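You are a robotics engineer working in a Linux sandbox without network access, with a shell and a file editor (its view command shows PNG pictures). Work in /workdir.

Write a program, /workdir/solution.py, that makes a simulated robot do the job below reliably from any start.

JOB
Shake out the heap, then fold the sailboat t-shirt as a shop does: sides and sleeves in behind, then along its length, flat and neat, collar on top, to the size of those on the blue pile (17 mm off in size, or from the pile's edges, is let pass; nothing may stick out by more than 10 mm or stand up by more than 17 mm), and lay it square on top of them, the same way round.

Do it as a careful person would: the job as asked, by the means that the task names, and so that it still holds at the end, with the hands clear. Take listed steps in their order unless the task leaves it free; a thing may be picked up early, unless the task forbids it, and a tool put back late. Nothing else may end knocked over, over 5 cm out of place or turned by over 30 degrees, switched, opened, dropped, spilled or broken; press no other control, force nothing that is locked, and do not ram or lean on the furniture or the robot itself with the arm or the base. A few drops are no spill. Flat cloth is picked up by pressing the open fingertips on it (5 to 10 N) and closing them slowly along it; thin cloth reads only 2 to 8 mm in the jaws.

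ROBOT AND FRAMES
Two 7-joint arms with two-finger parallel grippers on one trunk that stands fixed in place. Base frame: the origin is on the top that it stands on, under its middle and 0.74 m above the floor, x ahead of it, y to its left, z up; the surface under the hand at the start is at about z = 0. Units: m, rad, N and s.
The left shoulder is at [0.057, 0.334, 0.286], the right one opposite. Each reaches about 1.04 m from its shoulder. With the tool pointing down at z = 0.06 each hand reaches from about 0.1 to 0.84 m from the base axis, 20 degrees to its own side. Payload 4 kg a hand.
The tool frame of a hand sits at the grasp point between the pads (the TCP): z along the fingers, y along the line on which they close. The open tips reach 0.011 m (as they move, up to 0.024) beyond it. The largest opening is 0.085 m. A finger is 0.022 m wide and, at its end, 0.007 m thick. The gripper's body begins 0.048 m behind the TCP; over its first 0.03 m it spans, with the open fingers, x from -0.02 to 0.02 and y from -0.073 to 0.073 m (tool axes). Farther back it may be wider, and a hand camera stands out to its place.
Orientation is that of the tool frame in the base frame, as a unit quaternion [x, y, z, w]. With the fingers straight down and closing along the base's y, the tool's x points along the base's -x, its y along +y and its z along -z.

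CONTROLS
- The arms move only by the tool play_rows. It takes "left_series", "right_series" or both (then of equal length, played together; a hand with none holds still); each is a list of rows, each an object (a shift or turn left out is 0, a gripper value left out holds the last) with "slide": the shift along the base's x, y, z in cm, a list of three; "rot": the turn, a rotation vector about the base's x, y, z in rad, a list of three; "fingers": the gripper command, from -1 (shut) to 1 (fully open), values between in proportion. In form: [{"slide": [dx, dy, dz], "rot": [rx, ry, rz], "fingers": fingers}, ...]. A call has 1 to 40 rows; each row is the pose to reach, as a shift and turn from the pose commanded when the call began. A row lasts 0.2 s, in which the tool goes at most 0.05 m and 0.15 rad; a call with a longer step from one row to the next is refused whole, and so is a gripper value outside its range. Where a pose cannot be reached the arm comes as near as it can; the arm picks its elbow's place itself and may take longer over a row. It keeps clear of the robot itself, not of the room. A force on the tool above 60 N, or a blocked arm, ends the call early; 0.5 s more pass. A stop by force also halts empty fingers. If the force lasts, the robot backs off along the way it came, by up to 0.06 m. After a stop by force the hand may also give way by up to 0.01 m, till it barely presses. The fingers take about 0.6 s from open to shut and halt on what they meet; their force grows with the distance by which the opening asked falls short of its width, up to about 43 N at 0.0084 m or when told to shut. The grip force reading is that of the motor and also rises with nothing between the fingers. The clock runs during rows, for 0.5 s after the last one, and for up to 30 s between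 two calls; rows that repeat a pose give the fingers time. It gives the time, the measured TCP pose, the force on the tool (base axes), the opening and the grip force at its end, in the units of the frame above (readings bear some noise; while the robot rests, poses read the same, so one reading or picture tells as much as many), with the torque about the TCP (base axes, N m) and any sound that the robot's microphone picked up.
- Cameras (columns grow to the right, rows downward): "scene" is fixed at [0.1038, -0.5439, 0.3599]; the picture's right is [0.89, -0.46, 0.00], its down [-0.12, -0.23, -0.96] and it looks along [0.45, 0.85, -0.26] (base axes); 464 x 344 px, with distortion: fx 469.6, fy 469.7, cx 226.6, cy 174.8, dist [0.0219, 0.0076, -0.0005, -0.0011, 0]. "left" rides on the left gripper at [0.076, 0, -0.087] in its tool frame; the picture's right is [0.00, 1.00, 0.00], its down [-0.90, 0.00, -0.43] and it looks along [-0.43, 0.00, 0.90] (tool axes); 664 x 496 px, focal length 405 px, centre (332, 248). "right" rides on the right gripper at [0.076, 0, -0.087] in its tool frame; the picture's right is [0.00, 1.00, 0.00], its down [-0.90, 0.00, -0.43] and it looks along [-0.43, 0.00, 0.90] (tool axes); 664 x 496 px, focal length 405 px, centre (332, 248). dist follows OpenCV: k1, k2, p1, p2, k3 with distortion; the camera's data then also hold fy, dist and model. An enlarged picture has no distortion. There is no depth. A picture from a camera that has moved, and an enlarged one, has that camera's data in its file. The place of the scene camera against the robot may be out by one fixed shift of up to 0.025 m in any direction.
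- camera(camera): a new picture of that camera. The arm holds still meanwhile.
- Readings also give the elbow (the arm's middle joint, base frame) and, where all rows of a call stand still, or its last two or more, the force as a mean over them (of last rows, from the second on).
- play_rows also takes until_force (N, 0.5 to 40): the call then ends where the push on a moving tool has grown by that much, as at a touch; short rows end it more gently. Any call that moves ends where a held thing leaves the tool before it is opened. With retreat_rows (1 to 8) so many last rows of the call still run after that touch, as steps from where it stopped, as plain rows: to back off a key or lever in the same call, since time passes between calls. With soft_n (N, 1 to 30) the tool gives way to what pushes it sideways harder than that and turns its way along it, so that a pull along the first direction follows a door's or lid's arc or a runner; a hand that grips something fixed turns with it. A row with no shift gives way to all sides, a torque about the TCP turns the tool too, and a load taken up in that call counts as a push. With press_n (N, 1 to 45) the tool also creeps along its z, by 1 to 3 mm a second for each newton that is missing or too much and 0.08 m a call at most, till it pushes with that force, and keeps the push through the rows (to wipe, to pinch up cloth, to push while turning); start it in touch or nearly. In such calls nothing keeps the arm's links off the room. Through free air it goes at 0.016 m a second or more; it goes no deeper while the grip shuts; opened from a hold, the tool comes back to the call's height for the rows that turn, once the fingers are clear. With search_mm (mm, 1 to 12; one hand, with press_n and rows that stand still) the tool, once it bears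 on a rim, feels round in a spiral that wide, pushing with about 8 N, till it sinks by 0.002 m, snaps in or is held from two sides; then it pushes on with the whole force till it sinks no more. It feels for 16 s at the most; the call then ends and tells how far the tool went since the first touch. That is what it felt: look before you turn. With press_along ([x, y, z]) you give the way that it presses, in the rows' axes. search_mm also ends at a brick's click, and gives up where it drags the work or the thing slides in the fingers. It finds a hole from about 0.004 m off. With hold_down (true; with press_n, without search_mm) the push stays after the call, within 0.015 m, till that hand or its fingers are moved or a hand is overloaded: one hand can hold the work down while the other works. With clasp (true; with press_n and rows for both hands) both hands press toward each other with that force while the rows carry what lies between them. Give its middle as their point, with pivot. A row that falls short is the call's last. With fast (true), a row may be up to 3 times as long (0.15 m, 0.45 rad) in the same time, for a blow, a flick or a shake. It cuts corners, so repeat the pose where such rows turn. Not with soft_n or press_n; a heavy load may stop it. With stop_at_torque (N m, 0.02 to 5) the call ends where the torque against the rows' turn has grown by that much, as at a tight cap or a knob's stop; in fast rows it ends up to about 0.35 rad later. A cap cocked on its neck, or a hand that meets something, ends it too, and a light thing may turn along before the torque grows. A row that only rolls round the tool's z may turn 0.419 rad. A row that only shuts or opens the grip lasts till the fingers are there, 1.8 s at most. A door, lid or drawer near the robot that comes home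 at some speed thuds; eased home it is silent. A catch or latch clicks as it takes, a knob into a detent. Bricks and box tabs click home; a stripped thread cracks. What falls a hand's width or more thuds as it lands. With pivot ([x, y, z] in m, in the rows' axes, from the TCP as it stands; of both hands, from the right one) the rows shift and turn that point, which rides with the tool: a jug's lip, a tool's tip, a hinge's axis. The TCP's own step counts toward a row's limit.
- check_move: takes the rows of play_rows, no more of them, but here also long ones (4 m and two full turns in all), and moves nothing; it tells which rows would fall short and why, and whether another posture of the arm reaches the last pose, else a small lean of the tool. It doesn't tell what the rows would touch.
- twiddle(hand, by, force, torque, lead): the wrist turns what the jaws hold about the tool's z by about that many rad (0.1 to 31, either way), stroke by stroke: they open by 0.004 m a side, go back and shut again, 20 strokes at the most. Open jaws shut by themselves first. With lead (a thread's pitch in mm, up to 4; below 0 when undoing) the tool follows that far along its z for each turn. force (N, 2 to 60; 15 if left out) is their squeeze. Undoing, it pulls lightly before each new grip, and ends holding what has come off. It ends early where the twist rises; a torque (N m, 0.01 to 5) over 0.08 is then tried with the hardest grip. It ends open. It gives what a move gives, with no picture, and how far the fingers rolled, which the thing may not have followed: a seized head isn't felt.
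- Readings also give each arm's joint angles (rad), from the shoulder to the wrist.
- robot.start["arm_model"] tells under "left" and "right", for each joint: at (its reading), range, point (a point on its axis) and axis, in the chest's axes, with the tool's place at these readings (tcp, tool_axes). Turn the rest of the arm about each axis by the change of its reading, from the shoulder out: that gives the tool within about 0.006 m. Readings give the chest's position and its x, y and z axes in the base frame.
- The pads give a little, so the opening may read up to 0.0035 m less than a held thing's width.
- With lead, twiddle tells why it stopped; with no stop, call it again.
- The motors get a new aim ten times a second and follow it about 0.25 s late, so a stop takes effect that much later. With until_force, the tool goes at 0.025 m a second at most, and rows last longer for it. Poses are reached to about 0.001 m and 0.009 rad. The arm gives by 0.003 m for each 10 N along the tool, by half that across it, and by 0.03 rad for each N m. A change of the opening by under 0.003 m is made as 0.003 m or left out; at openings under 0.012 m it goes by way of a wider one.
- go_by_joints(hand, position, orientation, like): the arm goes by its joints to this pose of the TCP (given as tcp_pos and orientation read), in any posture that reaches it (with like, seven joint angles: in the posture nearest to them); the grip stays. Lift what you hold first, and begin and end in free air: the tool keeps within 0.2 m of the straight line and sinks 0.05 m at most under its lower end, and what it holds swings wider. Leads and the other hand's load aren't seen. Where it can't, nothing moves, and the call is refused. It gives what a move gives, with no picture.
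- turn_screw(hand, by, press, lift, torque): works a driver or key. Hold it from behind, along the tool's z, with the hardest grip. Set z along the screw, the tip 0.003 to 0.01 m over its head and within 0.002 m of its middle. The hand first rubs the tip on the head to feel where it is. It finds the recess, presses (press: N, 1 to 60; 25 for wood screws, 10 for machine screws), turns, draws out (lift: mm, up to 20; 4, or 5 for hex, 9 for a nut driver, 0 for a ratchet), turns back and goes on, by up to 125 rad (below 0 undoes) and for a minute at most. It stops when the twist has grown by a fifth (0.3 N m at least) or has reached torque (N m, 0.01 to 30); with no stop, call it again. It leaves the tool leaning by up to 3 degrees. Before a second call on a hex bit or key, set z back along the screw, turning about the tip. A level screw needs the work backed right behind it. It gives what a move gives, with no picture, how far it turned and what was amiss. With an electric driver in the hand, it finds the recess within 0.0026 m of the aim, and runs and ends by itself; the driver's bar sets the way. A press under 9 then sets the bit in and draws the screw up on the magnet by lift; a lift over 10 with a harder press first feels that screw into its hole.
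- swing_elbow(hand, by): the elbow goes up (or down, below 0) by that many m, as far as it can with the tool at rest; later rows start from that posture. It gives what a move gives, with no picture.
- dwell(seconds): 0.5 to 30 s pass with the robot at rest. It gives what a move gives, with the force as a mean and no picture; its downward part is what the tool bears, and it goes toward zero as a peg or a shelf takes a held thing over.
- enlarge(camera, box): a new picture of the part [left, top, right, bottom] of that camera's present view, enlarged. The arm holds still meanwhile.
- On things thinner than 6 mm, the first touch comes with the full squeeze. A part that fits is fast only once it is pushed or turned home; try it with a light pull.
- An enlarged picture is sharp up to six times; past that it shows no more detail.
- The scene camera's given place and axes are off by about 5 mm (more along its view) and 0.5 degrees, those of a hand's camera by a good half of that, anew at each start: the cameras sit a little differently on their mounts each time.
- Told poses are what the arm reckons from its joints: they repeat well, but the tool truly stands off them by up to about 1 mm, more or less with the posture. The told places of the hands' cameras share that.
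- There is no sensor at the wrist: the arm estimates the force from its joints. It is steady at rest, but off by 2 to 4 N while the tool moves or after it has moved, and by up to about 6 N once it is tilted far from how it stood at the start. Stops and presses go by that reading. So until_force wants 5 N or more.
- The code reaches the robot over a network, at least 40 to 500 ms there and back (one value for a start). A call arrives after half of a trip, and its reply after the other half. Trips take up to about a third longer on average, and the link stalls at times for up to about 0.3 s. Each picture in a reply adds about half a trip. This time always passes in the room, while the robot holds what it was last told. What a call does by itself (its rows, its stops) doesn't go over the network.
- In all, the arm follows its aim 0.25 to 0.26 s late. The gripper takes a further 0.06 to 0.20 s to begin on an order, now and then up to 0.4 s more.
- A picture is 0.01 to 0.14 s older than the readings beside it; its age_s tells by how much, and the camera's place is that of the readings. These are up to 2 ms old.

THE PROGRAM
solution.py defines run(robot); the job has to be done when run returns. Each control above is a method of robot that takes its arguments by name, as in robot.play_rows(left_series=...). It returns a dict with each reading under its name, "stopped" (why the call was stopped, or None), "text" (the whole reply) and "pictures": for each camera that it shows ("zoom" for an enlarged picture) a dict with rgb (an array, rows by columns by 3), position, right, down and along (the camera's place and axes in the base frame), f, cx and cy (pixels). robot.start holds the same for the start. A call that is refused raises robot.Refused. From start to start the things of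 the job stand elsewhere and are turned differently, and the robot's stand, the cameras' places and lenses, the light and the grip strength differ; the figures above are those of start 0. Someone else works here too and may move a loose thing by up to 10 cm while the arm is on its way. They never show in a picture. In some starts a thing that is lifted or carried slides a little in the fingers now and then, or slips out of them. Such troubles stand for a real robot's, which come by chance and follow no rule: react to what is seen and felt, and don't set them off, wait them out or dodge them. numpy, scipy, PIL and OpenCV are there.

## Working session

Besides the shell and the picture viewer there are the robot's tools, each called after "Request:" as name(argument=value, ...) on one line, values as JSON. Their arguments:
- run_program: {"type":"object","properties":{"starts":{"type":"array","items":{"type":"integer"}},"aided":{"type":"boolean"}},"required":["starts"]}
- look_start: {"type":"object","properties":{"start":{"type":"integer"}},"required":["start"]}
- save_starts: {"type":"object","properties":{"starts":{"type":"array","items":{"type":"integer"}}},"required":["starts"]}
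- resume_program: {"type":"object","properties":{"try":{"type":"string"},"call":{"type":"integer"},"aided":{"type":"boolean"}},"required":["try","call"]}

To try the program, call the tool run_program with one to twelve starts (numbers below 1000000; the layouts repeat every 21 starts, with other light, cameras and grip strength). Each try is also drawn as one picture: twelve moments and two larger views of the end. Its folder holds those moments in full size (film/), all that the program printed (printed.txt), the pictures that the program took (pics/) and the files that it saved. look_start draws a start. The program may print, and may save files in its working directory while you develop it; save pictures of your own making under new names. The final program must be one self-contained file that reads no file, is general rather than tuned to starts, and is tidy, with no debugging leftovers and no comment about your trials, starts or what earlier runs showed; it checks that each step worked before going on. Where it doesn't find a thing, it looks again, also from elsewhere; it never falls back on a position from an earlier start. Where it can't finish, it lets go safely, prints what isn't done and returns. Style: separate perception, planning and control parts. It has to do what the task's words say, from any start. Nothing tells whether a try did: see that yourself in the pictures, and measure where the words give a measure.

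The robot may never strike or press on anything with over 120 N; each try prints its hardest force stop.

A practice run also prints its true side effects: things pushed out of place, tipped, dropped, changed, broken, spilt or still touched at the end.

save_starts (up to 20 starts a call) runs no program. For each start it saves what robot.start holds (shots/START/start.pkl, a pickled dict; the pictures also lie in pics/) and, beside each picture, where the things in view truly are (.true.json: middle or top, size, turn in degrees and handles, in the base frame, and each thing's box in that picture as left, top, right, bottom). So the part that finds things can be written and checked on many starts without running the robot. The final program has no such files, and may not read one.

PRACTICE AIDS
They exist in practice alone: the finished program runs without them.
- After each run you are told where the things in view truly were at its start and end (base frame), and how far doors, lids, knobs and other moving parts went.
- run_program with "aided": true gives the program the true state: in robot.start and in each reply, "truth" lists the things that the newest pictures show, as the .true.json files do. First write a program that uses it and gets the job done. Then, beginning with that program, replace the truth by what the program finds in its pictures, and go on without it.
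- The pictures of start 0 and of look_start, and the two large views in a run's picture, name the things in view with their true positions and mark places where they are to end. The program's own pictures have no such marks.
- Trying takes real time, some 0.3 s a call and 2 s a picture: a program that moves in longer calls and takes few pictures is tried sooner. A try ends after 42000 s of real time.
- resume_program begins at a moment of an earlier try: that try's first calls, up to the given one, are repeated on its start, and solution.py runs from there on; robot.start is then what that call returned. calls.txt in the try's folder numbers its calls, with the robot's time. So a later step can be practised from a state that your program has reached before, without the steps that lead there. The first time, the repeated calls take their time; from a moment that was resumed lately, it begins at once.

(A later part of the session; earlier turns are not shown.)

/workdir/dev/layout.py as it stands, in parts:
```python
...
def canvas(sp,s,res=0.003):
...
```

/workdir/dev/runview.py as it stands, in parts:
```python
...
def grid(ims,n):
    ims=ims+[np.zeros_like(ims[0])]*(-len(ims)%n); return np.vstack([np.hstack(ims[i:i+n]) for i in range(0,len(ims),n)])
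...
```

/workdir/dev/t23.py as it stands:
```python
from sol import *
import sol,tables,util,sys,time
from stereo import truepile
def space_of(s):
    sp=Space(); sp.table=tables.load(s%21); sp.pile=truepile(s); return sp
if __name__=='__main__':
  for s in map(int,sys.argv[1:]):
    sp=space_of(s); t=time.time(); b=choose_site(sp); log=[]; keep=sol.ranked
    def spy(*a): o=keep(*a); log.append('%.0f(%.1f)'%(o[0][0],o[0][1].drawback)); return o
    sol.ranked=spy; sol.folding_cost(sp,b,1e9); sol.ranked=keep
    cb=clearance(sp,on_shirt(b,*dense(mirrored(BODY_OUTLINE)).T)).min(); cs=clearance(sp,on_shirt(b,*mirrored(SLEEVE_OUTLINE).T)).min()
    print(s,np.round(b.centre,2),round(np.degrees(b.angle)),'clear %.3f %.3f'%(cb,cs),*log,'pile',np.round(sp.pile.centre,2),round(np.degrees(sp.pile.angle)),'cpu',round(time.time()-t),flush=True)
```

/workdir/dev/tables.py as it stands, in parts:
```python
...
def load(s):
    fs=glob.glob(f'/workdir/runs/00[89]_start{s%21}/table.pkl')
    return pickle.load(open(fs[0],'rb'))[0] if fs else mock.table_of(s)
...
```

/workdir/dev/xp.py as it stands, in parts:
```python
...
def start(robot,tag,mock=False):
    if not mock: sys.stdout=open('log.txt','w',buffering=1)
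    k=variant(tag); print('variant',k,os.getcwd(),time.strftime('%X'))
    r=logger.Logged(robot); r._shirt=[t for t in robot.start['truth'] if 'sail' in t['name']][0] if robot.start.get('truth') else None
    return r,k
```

```bash
cd /workdir; cat dev/sum.sh dev/xp.py dev/logger.py dev/build.py solution.py; cat dev/t16.py; wc dev/mock.py; cat dev/t25.py; ls runs | tail -14; ls shots | head -50 | tr '\n' ' '
```

```text
b=$1; shift
for s in "$@"; do f=/workdir/runs/${b}_start$s/log.txt; echo "== $s L$((s%21)) $(grep -h '^Not done\|Error' $f | cut -c1-170 | head -2 | tr '\n' ' ')"; grep -h "^DID\|^JAWS\|^FLAT" $f | sed 's/^DID \(.\)[a-z]* \([0-9]*\).*/\1\2 |/; s/^FLAT \(.\).*/flat=\1/; s/^JAWS//; s/\/[0-9]*//g' | tr '\n' ' '; echo; grep -h "^PACKET\|^STACK" $f | sed -E 's/([0-9]\.[0-9]{3})[0-9]+/\1/g; s/ \[.it.*//' | cut -c1-80 | tr '\n' ' '; echo; done
"""Helpers for experiments."""
import os,sys,time,pickle,numpy as np
from sol import *
import logger
np.set_printoptions(precision=3,suppress=True,linewidth=220)
def variant(tag):
    os.makedirs('/tmp/var',exist_ok=True)
    for k in range(100):
        try: os.close(os.open(f'/tmp/var/{tag}_{k}',os.O_CREAT|os.O_EXCL)); return k
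        except FileExistsError: pass
def state(r,label):
    t=r.shirt(); print('STATE',label,{k:v for k,v in t.items() if k not in('name','box')},flush=True); return t
def true_pile(r):
    for t in r.start['truth']:
        if 'folded' in t['name'] and t['centre'][2]>0.02: return Box(t['centre'][:2],np.radians(t['yaw']+90),0.18,0.22,0.031)
def assign(job,paths,verbose=True):
    """paths: two pose paths; picks hands and headings."""
    best=None
    for order in (HANDS,HANDS[::-1]):
        rows,_=in_steps(dict(zip(order,paths)),0.04,0.2)
        rows={h:np.vstack([p[0],rows[h]]) for h,p in zip(order,paths)}
        m,room=job.space.with_best_headings(rows)
        if best is None or room>best[1]: best={h:turned(p,m[h][0,3]-p[0,3]) for h,p in zip(order,paths)},room
    if verbose: print('  plan room',round(best[1],3),{h:p[0] for h,p in best[0].items()})
    return best[0]
def grab(job,move,opening=0.055,sweeps=None):
    a=job.arms
    a.travel({h:raised(p[0],0.05) for h,p in move.items()},opening,0.14)
    a.pinch({h:p[0] for h,p in move.items()},opening,sweeps)
    print('  jaws',[a.jaws(h) for h in move])
def shake(job,d,amp=0.04,n=2,dz=0.0):
    a=job.arms; s=np.r_[amp*np.asarray(d),dz,0,0,0]
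    seq=[1,1,-1,-1]*n+[0,0]
    a.play({h:a.pose[h]+np.outer(seq,s) for h in HANDS},fast=True)
def overhead(job,r,label,centre,half=0.27):
    pts=np.array([[centre[0]+dx,centre[1]+dy,0] for dx in(-half,0,half) for dy in(-half,0,half)])
    v=job.arms.look(pts,0.5)[0]; state(r,label)
    c=Cloth(v,job.table,job.space.pile); return c
def start(robot,tag,mock=False):
    if not mock: sys.stdout=open('log.txt','w',buffering=1)
    k=variant(tag); print('variant',k,os.getcwd(),time.strftime('%X'))
    r=logger.Logged(robot); r._shirt=[t for t in robot.start['truth'] if 'sail' in t['name']][0] if robot.start.get('truth') else None
    return r,k
import sys,time,os,numpy as np
class Logged:
    """Wraps the robot: logs each call to log.txt and keeps the newest truth."""
    def __init__(s,robot):
        s._r=robot; s.start=robot.start; s.Refused=robot.Refused; s.truth=robot.start.get('truth'); s.n=0
    def shirt(s): return s._shirt
    def __getattr__(s,name):
        def call(**k):
            t=time.time(); s.n+=1
            try: o=getattr(s._r,name)(**k)
            except Exception as e: print(f'#{s.n} {name} REFUSED {e}',flush=True); raise
            for x in o.get('truth') or []:
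                if 'sail' in x['name']: s._shirt=x
            opts={a:b for a,b in k.items() if not a.endswith('series') and a not in('position','orientation','like')}
            rows=len(k.get('left_series') or k.get('right_series') or [])
            line=f"#{s.n} {name} n={rows} {opts} real={time.time()-t:.0f} t={o.get('t')}"
            if 'left_tcp_pos' in o:
                for h in('left','right'):
                    if h+'_series' in k or k.get('hand')==h: line+=f" {h[0]}:{np.round(o[h+'_tcp_pos'],3).tolist()} w={o[h+'_gripper_width']:.4f} g={o[h+'_gripper_force']} F={o[h+'_ft_force']} q={np.round(o[h+'_joint angles'],1).tolist()} e={np.round(o[h+'_elbow'],2).tolist()}"
                extra=[l for l in o['text'].split('\n') if l and not l.startswith(('t:','left_','right_','chest','left joints','right joints'))]
                if extra: line+=' !! '+' / '.join(extra)
            if name=='check_move' and 'every row' not in o['text']: line+=' !! '+o['text']
            print(line,flush=True)
            return o
        return call
import glob,sys
def source(): return ''.join(open(f).read() for f in sorted(glob.glob('/workdir/src/[a-z]_*.py')))
if __name__=='__main__':
    open('/workdir/dev/sol.py','w').write(source())
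import sys,traceback; sys.path[:0]=['/workdir/dev']
import exp9
def run(robot):
    try: exp9.run(robot)
    except Exception: print(traceback.format_exc(),flush=True)
import sys,io,contextlib,traceback,mock,importlib,sol,tables,time,numpy as np
from sol import *
exp=importlib.import_module(sys.argv[1])
def clipx(P,lo,hi): return np.c_[P[:,0].clip(lo,hi),P[:,1]]
SH=mirrored(np.array([[0.161,0],[0.158,0.25],[0.2,0.25],[0.232,0.32],[0.19,0.365],[0.125,0.398],[0.052,0.437]]))
JOB=[None]; init=Job.__init__
def spy(s,r): JOB[0]=s; init(s,r)
Job.__init__=spy
keep=sol.choose_shake_out
def cso(*a): o=keep(*a); JOB[0].area=o[1]; return o
sol.choose_shake_out=cso
sol.relief=lambda views,places:np.full(len(places),0.039 if len(places)>0 else 0)
def hook():
    n=[0]
    def h(s,w0):
        if w0['left']<0.001 and s.w['left']>0.01:
            job=JOB[0]; i=min(n[0],5); n[0]+=1
            strip=clipx(SH,-0.092,0.092); pk=np.array([[0.092,-0.028],[0.092,0.2],[-0.092,0.2],[-0.092,-0.028]])
            put=lambda P:on_shirt(job.site,*P.T)
            P=[job.area.at(*np.array([[0.155,-0.12],[0.16,0.02],[0.21,0.1],[0.05,0.16],[-0.05,0.16],[-0.21,0.1],[-0.16,0.02],[-0.155,-0.12]]).T),put(SH),put(clipx(SH,-0.092,1)),put(strip),put(pk),job.space.pile.corners()][i]
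            s.polys=[(P,(65,110,150),0.054 if i==5 else 0.004)]
    return h
s=int(sys.argv[2]); m=mock.Mock(s%21,tables.load(s%21),True); m.hook=hook()
c=np.array(m.shirt['own_corners'])[:,:2]; u=unit(c[2]-c[3]); mid=(c[2]+c[3])/2
m.polys=[(np.array([c[2]+0.012*u,mid+0.09*left_of(u)-0.02*u,c[3]-0.022*u,mid-0.09*left_of(u)-0.02*u]),(65,110,150))]
buf=io.StringIO(); t=time.time()
try:
    with contextlib.redirect_stdout(buf): exp.run(m,s)
except Exception: print(traceback.format_exc()[-700:])
L=buf.getvalue().split('\n')
print(s,'t',round(m.t),'worst',round(m.worst,3),'cpu',round(time.time()-t,1),*[l[:90] for l in L if l.startswith(('SITE','Not','The'))],'db',*[l.split()[2] for l in L if l.startswith('PLAN')],'mock',buf.getvalue().count('MOCK'),flush=True)
open(f'/tmp/mock{s}.txt','w').write(buf.getvalue())
  66  302 5082 dev/mock.py
import sys,time
from sol17 import *
import sol17,tables
from stereo import truepile
np.set_printoptions(precision=2,suppress=True,linewidth=200)
def sites_of(space):
    middle=[0.0,SHIRT_LENGTH/2]
    shapes=[(dense(mirrored(BODY_OUTLINE))-middle,0.025,600),(mirrored(SLEEVE_OUTLINE)-middle,0.015,300)]
    return sorted([(cost,Box(place,angle,SHIRT_WIDTH,SHIRT_LENGTH)) for angle in np.radians(np.arange(0,360,10)) for cost,place in clear_places(space,shapes,angle,4)],key=lambda i:i[0])
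def best(space,sites,least=60):
    b=None; space.margin=SITE_MARGIN
    for cost,site in sites:
        if cost+3>least: break
        cost+=folding_cost(space,site,least-cost)
        if cost<least: least,b=cost,site
    return least,b
for s in map(int,sys.argv[1:]):
    sp=Space(); sp.table=tables.load(s); p0=truepile(s); C=[]
    for dx in np.arange(-0.25,0.26,0.05):
        for dy in np.arange(-0.25,0.26,0.05):
            p=Box(p0.at(dx,dy),p0.angle,p0.width,p0.length,p0.height); c=p.corners()
            if sp.table.inside(c).min()<-0.02 or sp.table.from_walls(c).min()<0.03 or (p.distance(POSTS[:,:2])-POSTS[:,2]).min()<0.02 or p.centre[0]<0.1: continue
            sp.pile=p; S=sites_of(sp); C.append((S[0][0],dx,dy,p,S))
    C.sort(key=lambda c:c[0]+20*(abs(c[1])+abs(c[2])))
    for cheap,dx,dy,p,S in C[:14]:
        sp.pile=p; t=time.time(); c,b=best(sp,S)
        print(s,'shift %.2f %.2f cheap %.0f cost %.0f'%(dx,dy,cheap,c),p.centre,b and (b.centre,round(np.degrees(b.angle))),round(time.time()-t),flush=True)
016_start266
016_start270
017_start273
017_start274
017_start276
017_start277
017_start279
017_start280
017_start281
017_start282
017_start283
017_start287
017_start289
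017_start290
0 1 10 11 12 13 14 15 16 17 18 19 2 20 21 22 23 26 3 31 38 4 40 47 5 59 6 7 8 9 
```

```bash
cd /workdir; cut -c1-420 runs/017_start290/log.txt | head -40
```

```text
V 290 {'L': {'lean': 0.15}, 'P': (0, 0.1)} 16:55:02
#1 check_move n=10 {} real=1 t=None
#2 play_rows n=10 {'fast': True} real=11 t=3.8 l:[0.571, 0.477, 0.224] w=0.0851 g=0.0 F=[-0.3, -1.0, 0.9] q=[-0.1, 0.9, 0.7, 1.0, -0.5, 1.7, 1.1] e=[0.38, 0.35, 0.56] r:[0.379, -0.359, 0.365] w=0.0851 g=0.0 F=[0.0, 0.0, 0.2] q=[-2.2, -0.4, -1.6, 1.6, -0.4, 1.7, -2.4] e=[0.15, -0.19, 0.67]
#3 check_move n=5 {} real=1 t=None
#4 play_rows n=5 {'fast': True} real=7 t=6.2 l:[0.397, 0.561, 0.193] w=0.0851 g=0.1 F=[-1.5, -0.4, -0.1] q=[0.2, 0.5, 1.1, 1.8, -0.6, 1.1, 0.6] e=[0.28, 0.3, 0.64] r:[0.284, -0.362, 0.3] w=0.0851 g=0.2 F=[-1.1, -0.3, -0.4] q=[-1.6, -0.4, -0.9, 2.0, -0.4, 1.4, -2.3] e=[0.06, -0.15, 0.67]
#5 go_by_joints n=0 {'hand': 'right'} real=21 t=12.8 r:[0.42, -0.181, 0.324] w=0.0851 g=0.0 F=[-0.5, 0.2, -0.3] q=[0.4, 0.2, -0.0, 1.6, 0.0, 1.4, -0.4] e=[0.14, -0.3, 0.7]
#6 check_move n=9 {} real=3 t=None
#7 play_rows n=9 {'fast': True} real=12 t=16.6 l:[0.399, 0.172, 0.453] w=0.0851 g=0.0 F=[-0.9, 1.4, 0.3] q=[1.3, 0.3, 1.2, 1.2, -0.2, 1.8, -0.2] e=[0.1, 0.22, 0.69] r:[0.4, -0.17, 0.454] w=0.0851 g=0.0 F=[-0.3, 0.4, -1.2] q=[0.4, 0.2, -0.0, 1.2, 0.0, 1.8, -0.4] e=[0.12, -0.31, 0.7]
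#8 swing_elbow n=0 {'hand': 'left', 'by': 0.029784899284919657} real=5 t=18.1 l:[0.399, 0.172, 0.453] w=0.0851 g=0.0 F=[-0.5, 1.3, -0.6] q=[1.2, 0.2, 1.1, 1.2, -0.2, 1.8, -0.2] e=[0.1, 0.24, 0.7] !! left hand out of reach, approached as far as the arm can: row 1
#9 camera n=0 {'camera': 'left'} real=3 t=None
#10 camera n=0 {'camera': 'right'} real=3 t=None
#11 check_move n=12 {} real=1 t=None
#12 play_rows n=12 {'fast': True} real=10 t=23.1 l:[0.447, 0.174, 0.462] w=0.0851 g=0.0 F=[0.5, 2.4, 0.8] q=[0.3, 0.2, -0.1, 1.2, 0.1, 1.7, 2.0] e=[0.13, 0.31, 0.7] r:[0.459, -0.168, 0.462] w=0.0851 g=0.0 F=[-0.1, 0.1, -1.1] q=[0.0, 0.2, -0.5, 1.2, 0.2, 1.6, 2.1] e=[0.14, -0.33, 0.7]
#13 check_move n=2 {} real=1 t=None
#14 play_rows n=2 {'fast': True} real=4 t=24.7 l:[0.455, 0.169, 0.463] w=0.0851 g=0.0 F=[-1.4, 1.9, 1.5] q=[0.0, 0.2, -0.5, 1.2, 0.2, 1.6, 2.5] e=[0.13, 0.33, 0.7] r:[0.455, -0.17, 0.462] w=0.0851 g=0.1 F=[-0.7, 0.1, -0.8] q=[0.0, 0.2, -0.6, 1.2, 0.2, 1.6, 2.4] e=[0.14, -0.34, 0.7]
#15 camera n=0 {'camera': 'left'} real=3 t=None
#16 camera n=0 {'camera': 'right'} real=3 t=None
#17 check_move n=7 {} real=2 t=None
#18 play_rows n=7 {'fast': True} real=6 t=28.4 l:[0.454, 0.17, 0.463] w=0.0851 g=0.0 F=[-0.2, -1.0, 0.0] q=[0.0, 0.2, -0.5, 1.2, 0.2, 1.6, 2.5] e=[0.13, 0.33, 0.7] r:[0.575, -0.257, 0.396] w=0.0851 g=0.1 F=[-0.4, 0.6, -0.8] q=[-0.2, 0.5, -0.3, 0.9, -0.1, 1.7, 1.5] e=[0.27, -0.37, 0.65]
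#19 dwell n=0 {'seconds': 0.5} real=3 t=29.8
#20 enlarge n=0 {'camera': 'right', 'box': [131, 15, 523, 309]} real=2 t=None
#21 check_move n=2 {} real=2 t=None
#22 play_rows n=2 {'fast': True} real=6 t=32.6 l:[0.454, 0.17, 0.463] w=0.0851 g=0.0 F=[0.5, 0.3, 0.1] q=[0.0, 0.2, -0.5, 1.2, 0.2, 1.6, 2.5] e=[0.13, 0.33, 0.7] r:[0.466, -0.255, 0.396] w=0.0851 g=0.0 F=[0.3, 0.1, 0.2] q=[-0.2, 0.2, -0.3, 1.3, -0.2, 1.6, 1.5] e=[0.15, -0.36, 0.69]
#23 dwell n=0 {'seconds': 0.5} real=2 t=33.9
#24 enlarge n=0 {'camera': 'right', 'box': [223, 18, 614, 310]} real=2 t=None
PILE 24 [ 0.575 -0.207] -3.009 0.1912 0.2295 0.04 [-0.003 -0.003] 0.011
SITE [0.44 0.14] 5.759586531581287
#25 check_move n=10 {} real=75 t=None
#26 play_rows n=10 {'fast': True} real=10 t=67.8 l:[0.38, -0.071, 0.383] w=0.0851 g=0.1 F=[0.5, 3.4, -0.4] q=[0.4, 0.4, -0.6, 1.3, -0.0, 1.3, 1.6] e=[0.19, 0.28, 0.68] r:[0.419, -0.344, 0.343] w=0.0851 g=0.0 F=[0.4, -0.4, -0.1] q=[0.5, 0.4, 0.8, 1.4, -0.2, 1.7, -0.7] e=[0.21, -0.26, 0.67]
#27 check_move n=7 {} real=1 t=None
#28 play_rows n=7 {'fast': True} real=7 t=70.7 l:[0.295, -0.225, 0.308] w=0.0851 g=0.0 F=[0.3, 0.5, -1.7] q=[0.6, 0.4, -0.5, 1.6, -0.4, 0.7, 1.3] e=[0.21, 0.23, 0.67] r:[0.389, -0.397, 0.309] w=0.0851 g=0.1 F=[-0.8, 0.0, -0.1] q=[0.7, 0.7, 1.3, 1.5, -0.3, 1.8, -1.9] e=[0.28, -0.17, 0.61]
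#29 swing_elbow n=0 {'hand': 'left', 'by': 0.02721634308093877} real=5 t=72.0 l:[0.295, -0.225, 0.308] w=0.0851 g=0.1 F=[1.3, -0.7, 0.2] q=[0.7, 0.4, -0.4, 1.6, -0.5, 0.7, 1.4] e=[0.2, 0.23, 0.67] !! left hand out of reach, approached as far as the arm can: row 1
#30 swing_elbow n=0 {'hand': 'right', 'by': 0.08177837532596198} real=7 t=74.8 r:[0.389, -0.397, 0.309] w=0.0851 g=0.0 F=[-0.9, 0.2, -1.0] q=[0.2, 0.4, 0.5, 1.5, 0.0, 1.7, -2.4] e=[0.23, -0.29, 0.67] !! right hand out of reach, approached as far as the arm can: row 1
#31 dwell n=0 {'seconds': 0.5} real=4 t=76.1
#32 enlarge n=0 {'camera': 'right', 'box': [105, 11, 550, 343]} real=3 t=None
#33 enlarge n=0 {'camera': 'left', 'box': [126, 27, 553, 346]} real=3 t=None
STATE see {'centre': [0.275, -0.418, 0.032], 'corners': [[0.394, -0.374, 0.008], [0.322, -0.32, 0.002], [0.173, -0.485, 0.003], [0.22, -0.517, 0.004]], 'top_z': 0.111, 'own_corners': [[0.276, -0.497, 0.001], [0.271, -0.424, 0.001], [0.375, -0.372, 0.001], [0.196, -0.47, 0.001]], 'lies_open': 0.21, 'neck': [0.301, -0.335, 0.005]}
SEEN 33 True 0.0308 False
#34 check_move n=10 {} real=17 t=None
#35 play_rows n=10 {'fast': True} real=11 t=86.7 l:[0.358, -0.335, 0.196] w=0.0551 g=0.0 F=[0.0, 1.2, 1.1] q=[1.3, 1.0, 0.7, 0.8, -0.9, 1.3, -1.1] e=[0.17, -0.0, 0.52] r:[0.245, -0.454, 0.196] w=0.0551 g=0.0 F=[0.1, 0.0, 0.5] q=[-0.9, 0.3, -0.8, 2.1, 0.4, 1.2, -0.4] e=[0.13, -0.43, 0.69]
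```

```bash
cd /workdir; grep -n "other arm" runs/017_start283/log.txt | head -3 | cut -c1-100; n=$(grep -n "other arm" runs/017_start283/log.txt | head -1 | cut -d: -f1); sed -n "$((n-8)),$((n+1))p" runs/017_start283/log.txt | cut -c1-620
```

```text
183:#142 play_rows n=10 {'fast': True} real=19 t=236.3 l:[0.457, 0.272, 0.184] w=0.0791 g=0.0 F=[-3.
184:Not done: a move ended early (stopped in row 6 (left hand): the force on the tool passed its lim
185:#143 play_rows n=2 {} real=9 t=239.3 l:[0.447, 0.256, 0.18] w=0.0399 g=0.3 F=[-0.4, 0.7, -0.4] q
#137 play_rows n=2 {} real=65 t=226.2 l:[0.257, -0.08, 0.027] w=0.0032 g=5.8 F=[-1.7, -0.7, 8.9] q=[1.2, 0.8, 0.1, 1.7, -0.1, 0.7, -1.4] e=[0.18, 0.06, 0.59] r:[0.129, -0.017, 0.025] w=0.0028 g=12.6 F=[-1.6, -0.2, 5.9] q=[1.3, 0.6, -0.2, 2.3, 0.9, 0.3, -0.2] e=[0.13, -0.11, 0.64]
JAWS 3.2/6 2.8/13
#138 check_move n=25 {} real=8 t=None
#139 play_rows n=25 {} real=234 t=232.0 l:[0.429, 0.351, 0.033] w=0.0032 g=5.8 F=[-1.8, 0.5, 0.7] q=[-0.4, 0.7, -0.2, 2.1, -0.2, 0.5, 1.5] e=[0.3, 0.44, 0.62] r:[0.304, 0.385, 0.034] w=0.0028 g=11.8 F=[0.3, 0.1, -0.4] q=[1.0, 1.4, -0.9, 0.5, 0.7, 1.2, 2.1] e=[0.29, 0.01, 0.37]
HELD 3.2/6 2.8/12
#140 play_rows n=5 {} real=58 t=233.8 l:[0.426, 0.356, 0.088] w=0.0283 g=0.1 F=[-1.8, 1.0, 0.0] q=[-0.4, 0.5, -0.2, 2.0, -0.2, 0.6, 1.4] e=[0.25, 0.42, 0.65] r:[0.306, 0.388, 0.091] w=0.0276 g=0.0 F=[-0.7, 0.2, -0.4] q=[1.0, 1.3, -0.9, 0.4, 0.6, 1.4, 2.1] e=[0.28, 0.01, 0.39]
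DID True 140 17:52:17
#141 check_move n=10 {} real=6 t=None
#142 play_rows n=10 {'fast': True} real=19 t=236.3 l:[0.457, 0.272, 0.184] w=0.0791 g=0.0 F=[-3.8, 13.5, 0.4] q=[0.0, 0.3, -0.2, 2.0, 0.0, 0.7, 0.8] e=[0.17, 0.34, 0.69] r:[0.352, 0.304, 0.087] w=0.0847 g=0.0 F=[10.7, -6.3, -10.2] q=[1.0, 1.1, -0.3, 0.8, 0.3, 1.2, 1.4] e=[0.25, -0.01, 0.49] !! the left wrist leant on something, up to 184 N / hardest press of base, trunk or arm so far: 167 N / stops so far: 1, the hardest at 93 N / stopped in row 6 (left hand): the force on the tool passed its limit at 93 N (the readings are from after the stop) (hand on the other arm); the commanded pose is now the measured one
Not done: a move ended early (stopped in row 6 (left hand): the force on the tool passed its limit at 93 N (the readings are from after the stop) (hand on the other arm); the commanded pose is now the measured one)
```

```bash
cd /workdir; cut -c1-520 runs/017_start290/log.txt | sed -n 41,50p; grep -h "^PILE\|^SITE" runs/017_start283/log.txt; cat dev/mock.py; cat dev/v3.py dev/layout.py | head -40
```

```text
#36 check_move n=5 {} real=1 t=None
#37 play_rows n=5 {'fast': True} real=7 t=89.3 l:[0.38, -0.371, 0.157] w=0.0555 g=0.3 F=[-0.5, 2.4, 6.9] q=[1.2, 1.2, 0.7, 0.4, -0.9, 1.5, -2.1] e=[0.22, -0.03, 0.43] r:[0.202, -0.474, 0.141] w=0.0551 g=0.0 F=[1.0, 1.8, 0.7] q=[-1.1, 0.5, -1.0, 2.3, 0.7, 1.1, 0.1] e=[0.13, -0.5, 0.66] !! the right upper arm leant on something, up to 32 N / stops so far: 1 / stopped in row 5 (right hand): the arm was blocked (upper arm on something outside); the commanded pose is now the measured one
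Not done: a move ended early (stopped in row 5 (right hand): the arm was blocked (upper arm on something outside); the commanded pose is now the measured one)
#38 play_rows n=2 {} real=6 t=90.9 l:[0.379, -0.367, 0.142] w=0.0403 g=0.0 F=[0.7, 0.7, 0.6] q=[1.2, 1.2, 0.7, 0.4, -0.9, 1.5, -2.1] e=[0.22, -0.03, 0.42] r:[0.202, -0.474, 0.141] w=0.0400 g=0.0 F=[0.8, 1.8, 0.2] q=[-1.1, 0.5, -1.0, 2.3, 0.7, 1.1, 0.1] e=[0.13, -0.5, 0.67] !! the right upper arm leant on something, up to 18 N / stops so far: 1
#39 check_move n=2 {} real=1 t=None
#40 play_rows n=2 {} real=9 t=94.1 l:[0.378, -0.365, 0.202] w=0.0403 g=0.1 F=[0.0, 0.8, 0.2] q=[1.1, 1.3, 0.7, 0.0, -0.9, 1.7, -2.3] e=[0.26, -0.02, 0.41] r:[0.201, -0.475, 0.202] w=0.0400 g=0.2 F=[-0.3, 1.2, 0.0] q=[-1.3, 0.3, -1.2, 2.2, 0.5, 1.2, 0.3] e=[0.08, -0.44, 0.69] !! the right upper arm leant on something, up to 5 N / stops so far: 1
#41 camera n=0 {'camera': 'left'} real=2 t=None
#42 camera n=0 {'camera': 'right'} real=3 t=None
PT before [('fold', 0.56, -0.213, 0.01, 94.0, 0), ('fold', 0.571, -0.204, 0.031, 97.0, 0), ('sail', 0.275, -0.418, 0.032, 0, 0.111)]
PUSH -0.014 right [ 0.733 -0.186 -0.006  0.133  0.05   0.007] [-0.099 -0.013]
PILE 29 [ 0.537 -0.017] -2.405 0.1919 0.2325 0.04 [-0.003 -0.   ] 0.021
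SITE [0.28 0.12] 4.363323129985824
"""Kinematic stand-in for the robot: no cloth physics; renders a flat scene."""
import pickle, numpy as np, cv2, sol
from scipy.spatial.transform import Rotation as Rot
import util
class Refused(Exception): pass
class Mock:
    Refused=Refused
    def __init__(s,start,table,verbose=False):
        s.start=pickle.load(open(f'/workdir/shots/{start}/start.pkl','rb')); s.table=table; s.verbose=verbose
        s.shirt,s.pile=util.truth(start); s.t=0; s.log=[]
        s.p={h:np.array(s.start[h+'_tcp_pos']) for h in sol.HANDS}; s.R={h:Rot.from_quat(s.start[h+'_orientation']) for h in sol.HANDS}
        s.roll={h:s.start[h+'_joint angles'][6]*(-1 if h=='left' else 1) for h in sol.HANDS}; s.w={h:0.085 for h in sol.HANDS}
        c=np.array(s.shirt['own_corners']); s.polys=[(np.array([c[2][:2]+(c[2]-c[3])[:2]*0.1,s.shirt['neck'][:2],c[3][:2]+(c[3]-c[2])[:2]*0.1,c[0][:2]]),(65,110,150))]
        s.start['truth']=[s.shirt,s.pile]; s.hook=None; s.worst=1
    def arm(s,h):
        P=sol.pose_of(s.p[h],s.R[h].as_matrix(),0); a=sol.Postures(h,P); P[3]+=2*np.pi*np.round((s.roll[h]-a.roll[0])/2/np.pi); a=sol.Postures(h,P); s.roll[h]=a.roll[0]; return a
    def reply(s,**k):
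        o={'stopped':None,'text':'','t':round(s.t,1),'pictures':{},'truth':[s.shirt,s.pile]}
        for h in sol.HANDS:
            a=s.arm(h); o.update({h+'_tcp_pos':s.p[h].tolist(),h+'_orientation':s.R[h].as_quat().tolist(),h+'_joint angles':a.joints(),h+'_gripper_width':max(s.w[h],0.005),h+'_ft_force':[0,0,0],h+'_elbow':a.elbow[0].tolist(),h+'_gripper_force':10})
        o.update(k); return o
    def play_rows(s,left_series=None,right_series=None,fast=False,**k):
        ser={h:r for h,r in zip(sol.HANDS,(left_series,right_series)) if r}; n=len(next(iter(ser.values())))
        assert 1<=n<=40 and all(len(r)==n for r in ser.values()); assert not(fast and 'press_n' in k)
        import json; json.dumps(ser)
        p0,R0=dict(s.p),dict(s.R); m=3 if fast else 1; w0=dict(s.w)
        for i in range(n):
            for h,rows in ser.items():
                p=p0[h]+np.array(rows[i].get('slide',[0,0,0]))/100; R=Rot.from_rotvec(rows[i].get('rot',[0,0,0]))*R0[h]
                if np.linalg.norm(p-s.p[h])>0.05*m or (R*s.R[h].inv()).magnitude()>0.15*m: raise AssertionError(f'row {i} too long {np.linalg.norm(p-s.p[h])} {(R*s.R[h].inv()).magnitude()}')
                s.p[h],s.R[h]=p,R
                if 'fingers' in rows[i]: s.w[h]=(rows[i]['fingers']+1)/2*0.085
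            A={h:s.arm(h) for h in sol.HANDS}; g=min(sol.arm_gap(A['left'].balls(),A['right'].balls())[0],*[A[h].slack[0] for h in ser])
            s.worst=min(s.worst,g)
            if g<-0.01 and s.verbose: print('  MOCK tight',round(g,3),i,{h:(np.round(s.p[h],2),round(A[h].slack[0],3)) for h in A})
        s.t+=n*0.2+0.7
        if s.hook: s.hook(s,w0)
        return s.reply()
    def go_by_joints(s,hand,position,orientation,like):
        s.p[hand]=np.array(position); s.R[hand]=Rot.from_quat(orientation); s.roll[hand]=like[6]*(-1 if hand=='left' else 1); s.t+=10; return s.reply()
    def check_move(s,left_series=None,right_series=None):
        assert all(len(r)<=40 for r in(left_series,right_series) if r); s.t+=0.25; return {'text':'every row is in reach','stopped':None}
    def swing_elbow(s,hand,by): s.t+=2; return s.reply()
    def dwell(s,seconds): s.t+=seconds; return s.reply()
    def render(s,h,f,cx,cy):
        A=s.R[h].as_matrix(); ax=sol.CAMERA_AXES@A.T; pos=s.p[h]+A@sol.CAMERA_PLACE
        im=np.zeros((496,664,3),'u1'); im[:]=(120,85,65)
        def fill(P,z,col):
            P=np.asarray(P); P=np.concatenate([np.linspace(a,b,30) for a,b in zip(P,np.roll(P,-1,0))]); d=(np.c_[P,np.full(len(P),z)]-pos)@ax.T; d=d[d[:,2]>0.03]
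            if len(d)>2: cv2.fillPoly(im,[np.round((d[:,:2]/d[:,2:]*f+[cx,cy])*16).astype('i4')],col,cv2.LINE_AA,4)
        for w in s.table.walls:
            n=w[:2]; t=sol.left_of(n); o=n*w[2]; fill([o+t,o-t,o-t+n*0.5,o+t+n*0.5],0,(160,160,160))
        fill(s.table.corners,0,(165,135,103))
        b=sol.Box(s.pile['centre'][:2],np.radians(s.pile['yaw']+90),0.18,0.22)
        fill(b.at(np.array([-.088,.088,.09,.06,.05,0,-.05,-.06,-.09]),np.array([-.11,-.11,.088,.098,.11,.1,.11,.098,.088])),0.031,(110,145,160))
        for P,col,*z in s.polys: fill(P,z[0] if z else 0.004,col)
        return {'rgb':im,'position':pos,'right':ax[0],'down':ax[1],'along':ax[2],'f':f,'cx':cx,'cy':cy}
    def camera(s,camera): s.t+=0.3; return {'pictures':{camera:s.render(camera,404.7,332,248) if camera!='scene' else None},'truth':[s.shirt,s.pile]}
    def enlarge(s,camera,box):
        assert box[0]>=0 and box[1]>=0 and box[2]<=664 and box[3]<=496,box
        k=664/(box[2]-box[0]); s.t+=0.3; return {'pictures':{'zoom':s.render(camera,404.7*k,(332-box[0])*k,(248-box[1])*k)},'truth':[s.shirt,s.pile]}
def table_of(s):
    import glob
    fs=sorted(glob.glob(f'/workdir/runs/006_start{s%21}/pics/*.png'))[3:7]
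    vs=[sol.View(util.loadpic(f)) for f in fs]; wood=[vs[2].wood_colour(),vs[3].wood_colour()]
    return sol.Table([v.balance(wood[i%2]) for i,v in enumerate(vs)])
import sys
from layout import *
from runview import grid
S={0:(0.4,-0.14,90),14:(0.38,-0.16,100),1:(0.32,-0.11,100),16:(0.32,-0.27,70),2:(0.43,-0.16,10),5:(0.49,-0.13,60),19:(0.42,-0.04,40),6:(0.29,-0.08,80),20:(0.28,-0.32,60),15:(0.4,-0.17,350),10:(0.28,0.09,240),17:(0.42,0.14,330)}
ims=[]
for s,(x,y,a) in S.items():
    sp=space_of(s); im,P=canvas(sp,s); cv2.polylines(im,[P(on_shirt(Box([x,y],np.radians(a),0.32,0.44),*SH.T))],True,(255,0,0),2); ims.append(im)
cv2.imwrite('../view/b.png',grid(ims,4))
from sol import *
import sol,util
from t23 import space_of
def canvas(sp,s,res=0.003):
    P=lambda xy:np.round(np.c_[(0.66-np.atleast_2d(xy)[:,1])/res,(0.95-np.atleast_2d(xy)[:,0])/res]).astype('i4')
    im=np.full((int(1.05/res),int(1.32/res),3),40,'u1'); cv2.fillPoly(im,[P(sp.table.corners)],(100,135,165))
    for w in sp.table.walls:
        n=w[:2]; t=left_of(n); o=n*w[2]; cv2.polylines(im,[P([o+t,o-t])],False,(255,255,255),3)
    cv2.fillPoly(im,[P(sp.pile.corners())],(160,145,110)); cv2.circle(im,tuple(map(int,P(sp.pile.at(0,0.09))[0])),6,(90,60,20),-1)
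    for p in POSTS: cv2.circle(im,tuple(map(int,P(p[:2])[0])),int(p[2]/res),(200,200,200),-1)
    for h in HANDS: cv2.circle(im,tuple(map(int,P(SHOULDER[h][:2])[0])),int(0.72/res),(0,160,0),1)
    cv2.circle(im,tuple(map(int,P(util.truth(s)[0]['centre'][:2])[0])),int(0.09/res),(200,100,0),1); cv2.putText(im,str(s),(3,16),0,0.6,(0,255,255),2)
    return im,P
SH=mirrored(np.array([[0.161,0],[0.158,0.25],[0.195,0.25],[0.21,0.32],[0.18,0.365],[0.125,0.398],[0.052,0.437]]))
if __name__=='__main__':
    import sys
    from runview import grid
    ims=[]
    for s in map(int,sys.argv[1:]):
        sp=space_of(s); im,P=canvas(sp,s); cv2.polylines(im,[P(on_shirt(Box([0.4,0],np.pi/2,0.32,0.44),*SH.T))],True,(255,0,0),1); ims.append(im)
    cv2.imwrite('../view/a.png',grid(ims,4))
```

```bash
cd /workdir/dev; cat t23.py; cat tables.py; cat > v4.py <<'E'
import sys
from layout import *
from runview import grid
ims=[]
for s in (1,2,5,6,10,14,15,16,17,19,20,0):
    sp=space_of(s); im,P=canvas(sp,s); ims.append(im)
cv2.imwrite('../view/b.png',grid(ims,4))
E
python build.py; python v4.py; grep -h "shift 0.00 0.00\|shift -0.00" /tmp/t25?.txt | head; grep "^6 " /tmp/t25?.txt | cut -d: -f2 | head -14
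```

```text
from sol import *
import sol,tables,util,sys,time
from stereo import truepile
def space_of(s):
    sp=Space(); sp.table=tables.load(s%21); sp.pile=truepile(s); return sp
if __name__=='__main__':
  for s in map(int,sys.argv[1:]):
    sp=space_of(s); t=time.time(); b=choose_site(sp); log=[]; keep=sol.ranked
    def spy(*a): o=keep(*a); log.append('%.0f(%.1f)'%(o[0][0],o[0][1].drawback)); return o
    sol.ranked=spy; sol.folding_cost(sp,b,1e9); sol.ranked=keep
    cb=clearance(sp,on_shirt(b,*dense(mirrored(BODY_OUTLINE)).T)).min(); cs=clearance(sp,on_shirt(b,*mirrored(SLEEVE_OUTLINE).T)).min()
    print(s,np.round(b.centre,2),round(np.degrees(b.angle)),'clear %.3f %.3f'%(cb,cs),*log,'pile',np.round(sp.pile.centre,2),round(np.degrees(sp.pile.angle)),'cpu',round(time.time()-t),flush=True)
import glob,pickle,sol,util,numpy as np,cv2,mock
def load(s):
    fs=glob.glob(f'/workdir/runs/00[89]_start{s%21}/table.pkl')
    return pickle.load(open(fs[0],'rb'))[0] if fs else mock.table_of(s)
if __name__=='__main__':
    ims=[]
    for s in range(21):
        T=load(s); fs=sorted(glob.glob(f'/workdir/runs/00[89]_start{s}/pics/*.png'))[3:7]
        im=np.zeros((760,540,3),'u1')
        for f in fs:
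            p=util.loadpic(f); m=util.rgbmap(p); seen=sol.View(p).from_above()[3]; im[seen]=(m*(120/np.median(m[seen]))).clip(0,255).astype('u1')[seen]
        im[T.clutter]=(0,0,160); util.poly(im,T.corners,(0,255,0),w=2)
        for w in T.walls: util.poly(im,[w[:2]*w[2]+sol.left_of(w[:2]),w[:2]*w[2]-sol.left_of(w[:2])],(0,0,255),False,2)
        for p in sol.POSTS: cv2.circle(im,tuple(int(v) for v in sol.to_cell(p[:2])),int(p[2]/sol.CELL),(255,255,255),2)
        ims.append(util.upright(im)[50:,50:-50]); print(s,np.round(T.walls,3).tolist(),end='; ')
    cv2.imwrite('../view/b.png',util.sheet(ims,6,320,list(range(21))))
14 shift -0.00 -0.05 cheap 0 cost 52 [0.22 0.18] (array([ 0.41, -0.13]), 90) 23
10 shift -0.00 -0.05 cheap 7 cost 60 [0.57 0.02] None 32
6 shift -0.00 -0.00 cheap 9 cost 60 [0.26 0.27] None 30
6 shift -0.00 -0.05 cheap 9 cost 60 [0.26 0.32] None 37
6 shift -0.00 0.05 cheap 18 cost 60 [0.25 0.22] None 20
6 shift -0.00 0.10 cheap 26 cost 60 [0.25 0.17] None 13
6 shift -0.00 -0.00 cheap 9 cost 60 [0.26 0.27] None 30
6 shift -0.00 -0.05 cheap 9 cost 60 [0.26 0.32] None 37
6 shift -0.05 -0.00 cheap 9 cost 60 [0.31 0.27] None 28
6 shift -0.05 -0.05 cheap 9 cost 53 [0.31 0.32] (array([ 0.3 , -0.05]), 90) 37
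6 shift -0.10 -0.00 cheap 9 cost 60 [0.36 0.26] None 29
6 shift -0.10 -0.05 cheap 9 cost 56 [0.36 0.31] (array([ 0.3 , -0.05]), 90) 38
6 shift -0.00 0.05 cheap 18 cost 60 [0.25 0.22] None 20
6 shift -0.05 0.05 cheap 18 cost 60 [0.3  0.22] None 18
6 shift -0.10 0.05 cheap 17 cost 60 [0.35 0.21] None 21
6 shift -0.05 0.10 cheap 24 cost 60 [0.3  0.17] None 13
6 shift -0.00 0.10 cheap 26 cost 60 [0.25 0.17] None 13
6 shift -0.10 0.10 cheap 24 cost 60 [0.35 0.16] None 13
6 shift 0.05 0.15 cheap 29 cost 60 [0.2  0.12] None 10
6 shift -0.10 0.15 cheap 32 cost 60 [0.35 0.11] None 5
```

View /workdir/view/b.png

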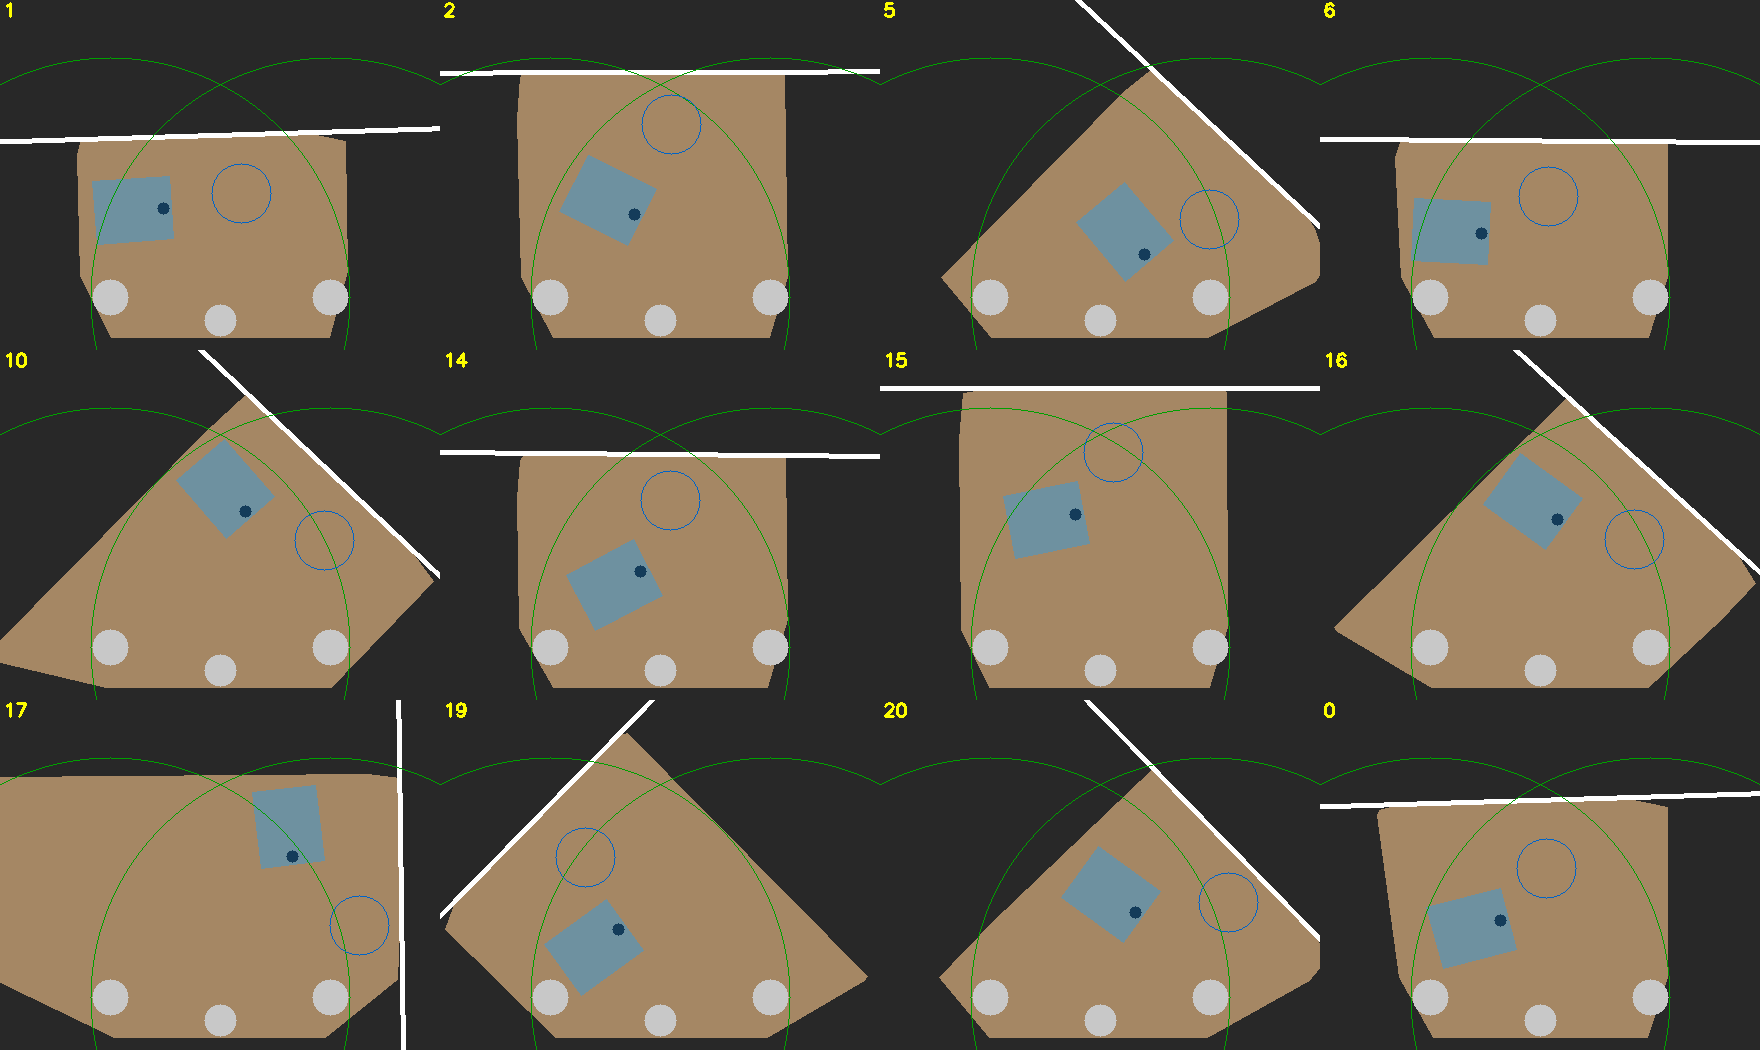

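```bash
cd /workdir; for s in 279 289; do f=runs/017_start$s/log.txt; grep -h "^PILE\|^SITE\|^BODY\|^FLAT" $f | cut -c1-200; n=$(grep -n "^Not done" $f | head -1 | cut -d: -f1); head -$n $f | grep "check_move.*!!" | tail -8 | sed 's/real=.*None//' | cut -c1-330; done
```

```text
PILE 26 [0.258 0.267] -1.611 0.191 0.2311 0.033 [-0.001  0.001] 0.012
SITE [ 0.32 -0.11] 1.7453292519943295
FLAT True 0.324 0.425 [-0.027 -0.029] [array([0.162, 0.2  , 0.183]), array([0.164, 0.204, 0.197])]
BODY [-0.003  0.005] 0.009055554672031896 0.324 0.42527491269674356
#157 check_move n=4 {}  !! right hand would fall short: row 2, 3, 4 (row 2: joint 4 at its end (1 is at the shoulder); short by 0.027 m and 0.244 rad; no clear posture reaches the last pose from here; it does with the tool turned by [-0.035, 0.209, -0.157] rad about the base axes)
#160 check_move n=4 {}  !! right hand would fall short: row 2, 3, 4 (row 2: joint 4 at its end (1 is at the shoulder); short by 0.027 m and 0.244 rad; no clear posture reaches the last pose from here; it does with the tool turned by [-0.035, 0.209, -0.157] rad about the base axes)
#161 check_move n=4 {}  !! right hand would fall short: row 2, 3, 4 (row 2: joint 4 at its end (1 is at the shoulder); short by 0.027 m and 0.244 rad; no clear posture reaches the last pose from here; it does with the tool turned by [-0.035, 0.209, -0.157] rad about the base axes)
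#164 check_move n=4 {}  !! right hand would fall short: row 2, 3, 4 (row 2: joint 4 at its end (1 is at the shoulder); short by 0.027 m and 0.244 rad; no clear posture reaches the last pose from here; it does with the tool turned by [-0.035, 0.209, -0.157] rad about the base axes)
#165 check_move n=4 {}  !! right hand would fall short: row 2, 3, 4 (row 2: joint 4 at its end (1 is at the shoulder); short by 0.027 m and 0.244 rad; no clear posture reaches the last pose from here; it does with the tool turned by [-0.035, 0.209, -0.157] rad about the base axes)
#168 check_move n=4 {}  !! right hand would fall short: row 2, 3, 4 (row 2: joint 4 at its end (1 is at the shoulder); short by 0.027 m and 0.244 rad; no clear posture reaches the last pose from here; it does with the tool turned by [-0.035, 0.209, -0.157] rad about the base axes)
#169 check_move n=4 {}  !! right hand would fall short: row 2, 3, 4 (row 2: joint 4 at its end (1 is at the shoulder); short by 0.027 m and 0.244 rad; no clear posture reaches the last pose from here; it does with the tool turned by [-0.035, 0.209, -0.157] rad about the base axes)
#172 check_move n=4 {}  !! right hand would fall short: row 2, 3, 4 (row 2: joint 4 at its end (1 is at the shoulder); short by 0.027 m and 0.244 rad; no clear posture reaches the last pose from here; it does with the tool turned by [-0.035, 0.209, -0.157] rad about the base axes)
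PILE 28 [0.499 0.021] -2.174 0.1921 0.2314 0.038 [-0.003 -0.   ] 0.025
SITE [ 0.3  -0.26] 1.3962634015954636
#37 check_move n=33 {}  !! left hand would fall short: row 23, 28 (row 23: the arm would meet the other arm; short by 0.022 m and 0.0 rad; another posture of the arm reaches the last pose)
#41 check_move n=30 {}  !! left hand would fall short: row 23, 24, 25, 26, 27, 28, 29, 30 (row 23: the arm would meet the other arm; short by 0.015 m and 0.0 rad; another posture of the arm reaches the last pose)
```

```bash
cd /workdir; python - <<'E'
import pickle,numpy as np
s=pickle.load(open('shots/0/start.pkl','rb'))
m=s['arm_model']
for h in m:
    print(h, {k:(v if k!='joints' else None) for k,v in m[h].items()} if isinstance(m[h],dict) else type(m[h]))
    for j in m[h]['joints']: print('  ',j)
E
cat runs/*/log.txt | grep "check_move.*!!" | grep -o "([a-z][^)]*)\|: [a-z][a-z ]*" | sed 's/[0-9.]\+/N/g' | sort | uniq -c | sort -rn | head -20
```

```text
left {'at': [-0.62221, 0.54175, -1.43309, 1.74987, 0.55205, 1.34547, 2.22023], 'range': [[-3.05433, 3.05433], [-2.19911, 2.19911], [-3.05433, 3.05433], [0.03491, 2.53073], [-3.05433, 3.05433], [-2.04204, 2.04204], [-3.05433, 3.05433]], 'point': [[0.06, 0.33, -0.1283], [0.0569, 0.3344, 0.0], [0.1413, 0.4028, 0.1803], [0.2256, 0.4621, 0.3638], [0.3441, 0.2961, 0.3207], [0.4062, 0.2136, 0.2972], [0.4063, 0.2134, 0.1297]], 'axis': [[0.0, 0.0, -1.0], [-0.5828, 0.8126, 0.0], [0.419, 0.3005, 0.8568], [0.6096, 0.6062, -0.5108], [0.5875, -0.7781, -0.2224], [0.7981, 0.6025, 0.0006], [0.0012, -0.0005, -1.0]], 'slides': [False, False, False, False, False, False, False], 'tcp': [0.4065, 0.2133, -0.0123], 'tool_axes': [[-1.0, 0.0028, -0.0012], [0.0028, 1.0, -0.0005], [0.0012, -0.0005, -1.0]]}
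    256 : row 
     99 (row N: joint N at its end (N is at the shoulder)
     96 (row N: joint N, N at its end (N is at the shoulder)
     36 (row N: the arm would meet the other arm; short by N m and N rad; another posture of the arm reaches the last pose)
     15 (row N: the arm would meet the other arm; short by N m and N rad; no clear posture reaches the last pose from here; it does with the tool turned by [-N, -N, N] rad about the base axes)
      3 (row N: the arm would meet the other arm; short by N m and N rad; no clear posture reaches the last pose from here; it does with the tool turned by [N, N, N] rad about the base axes)
      2 (row N: the arm would meet the robot's body; short by N m and N rad; another posture of the arm reaches the last pose)
      2 (row N: the arm would meet the other arm; short by N m and N rad; no clear posture reaches the last pose from here; it does with the tool turned by [N, -N, N] rad about the base axes)
      2 (row N: the arm would meet the other arm; short by N m and N rad; no clear posture reaches the last pose from here)
      1 (row N: the arm would meet the other arm; short by N m and N rad; no clear posture reaches the last pose from here; it does with the tool turned by [-N, -N, -N] rad about the base axes)Traceback (most recent call last):
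  File "<stdin>", line 6, in <module>
KeyError: 'joints'
```

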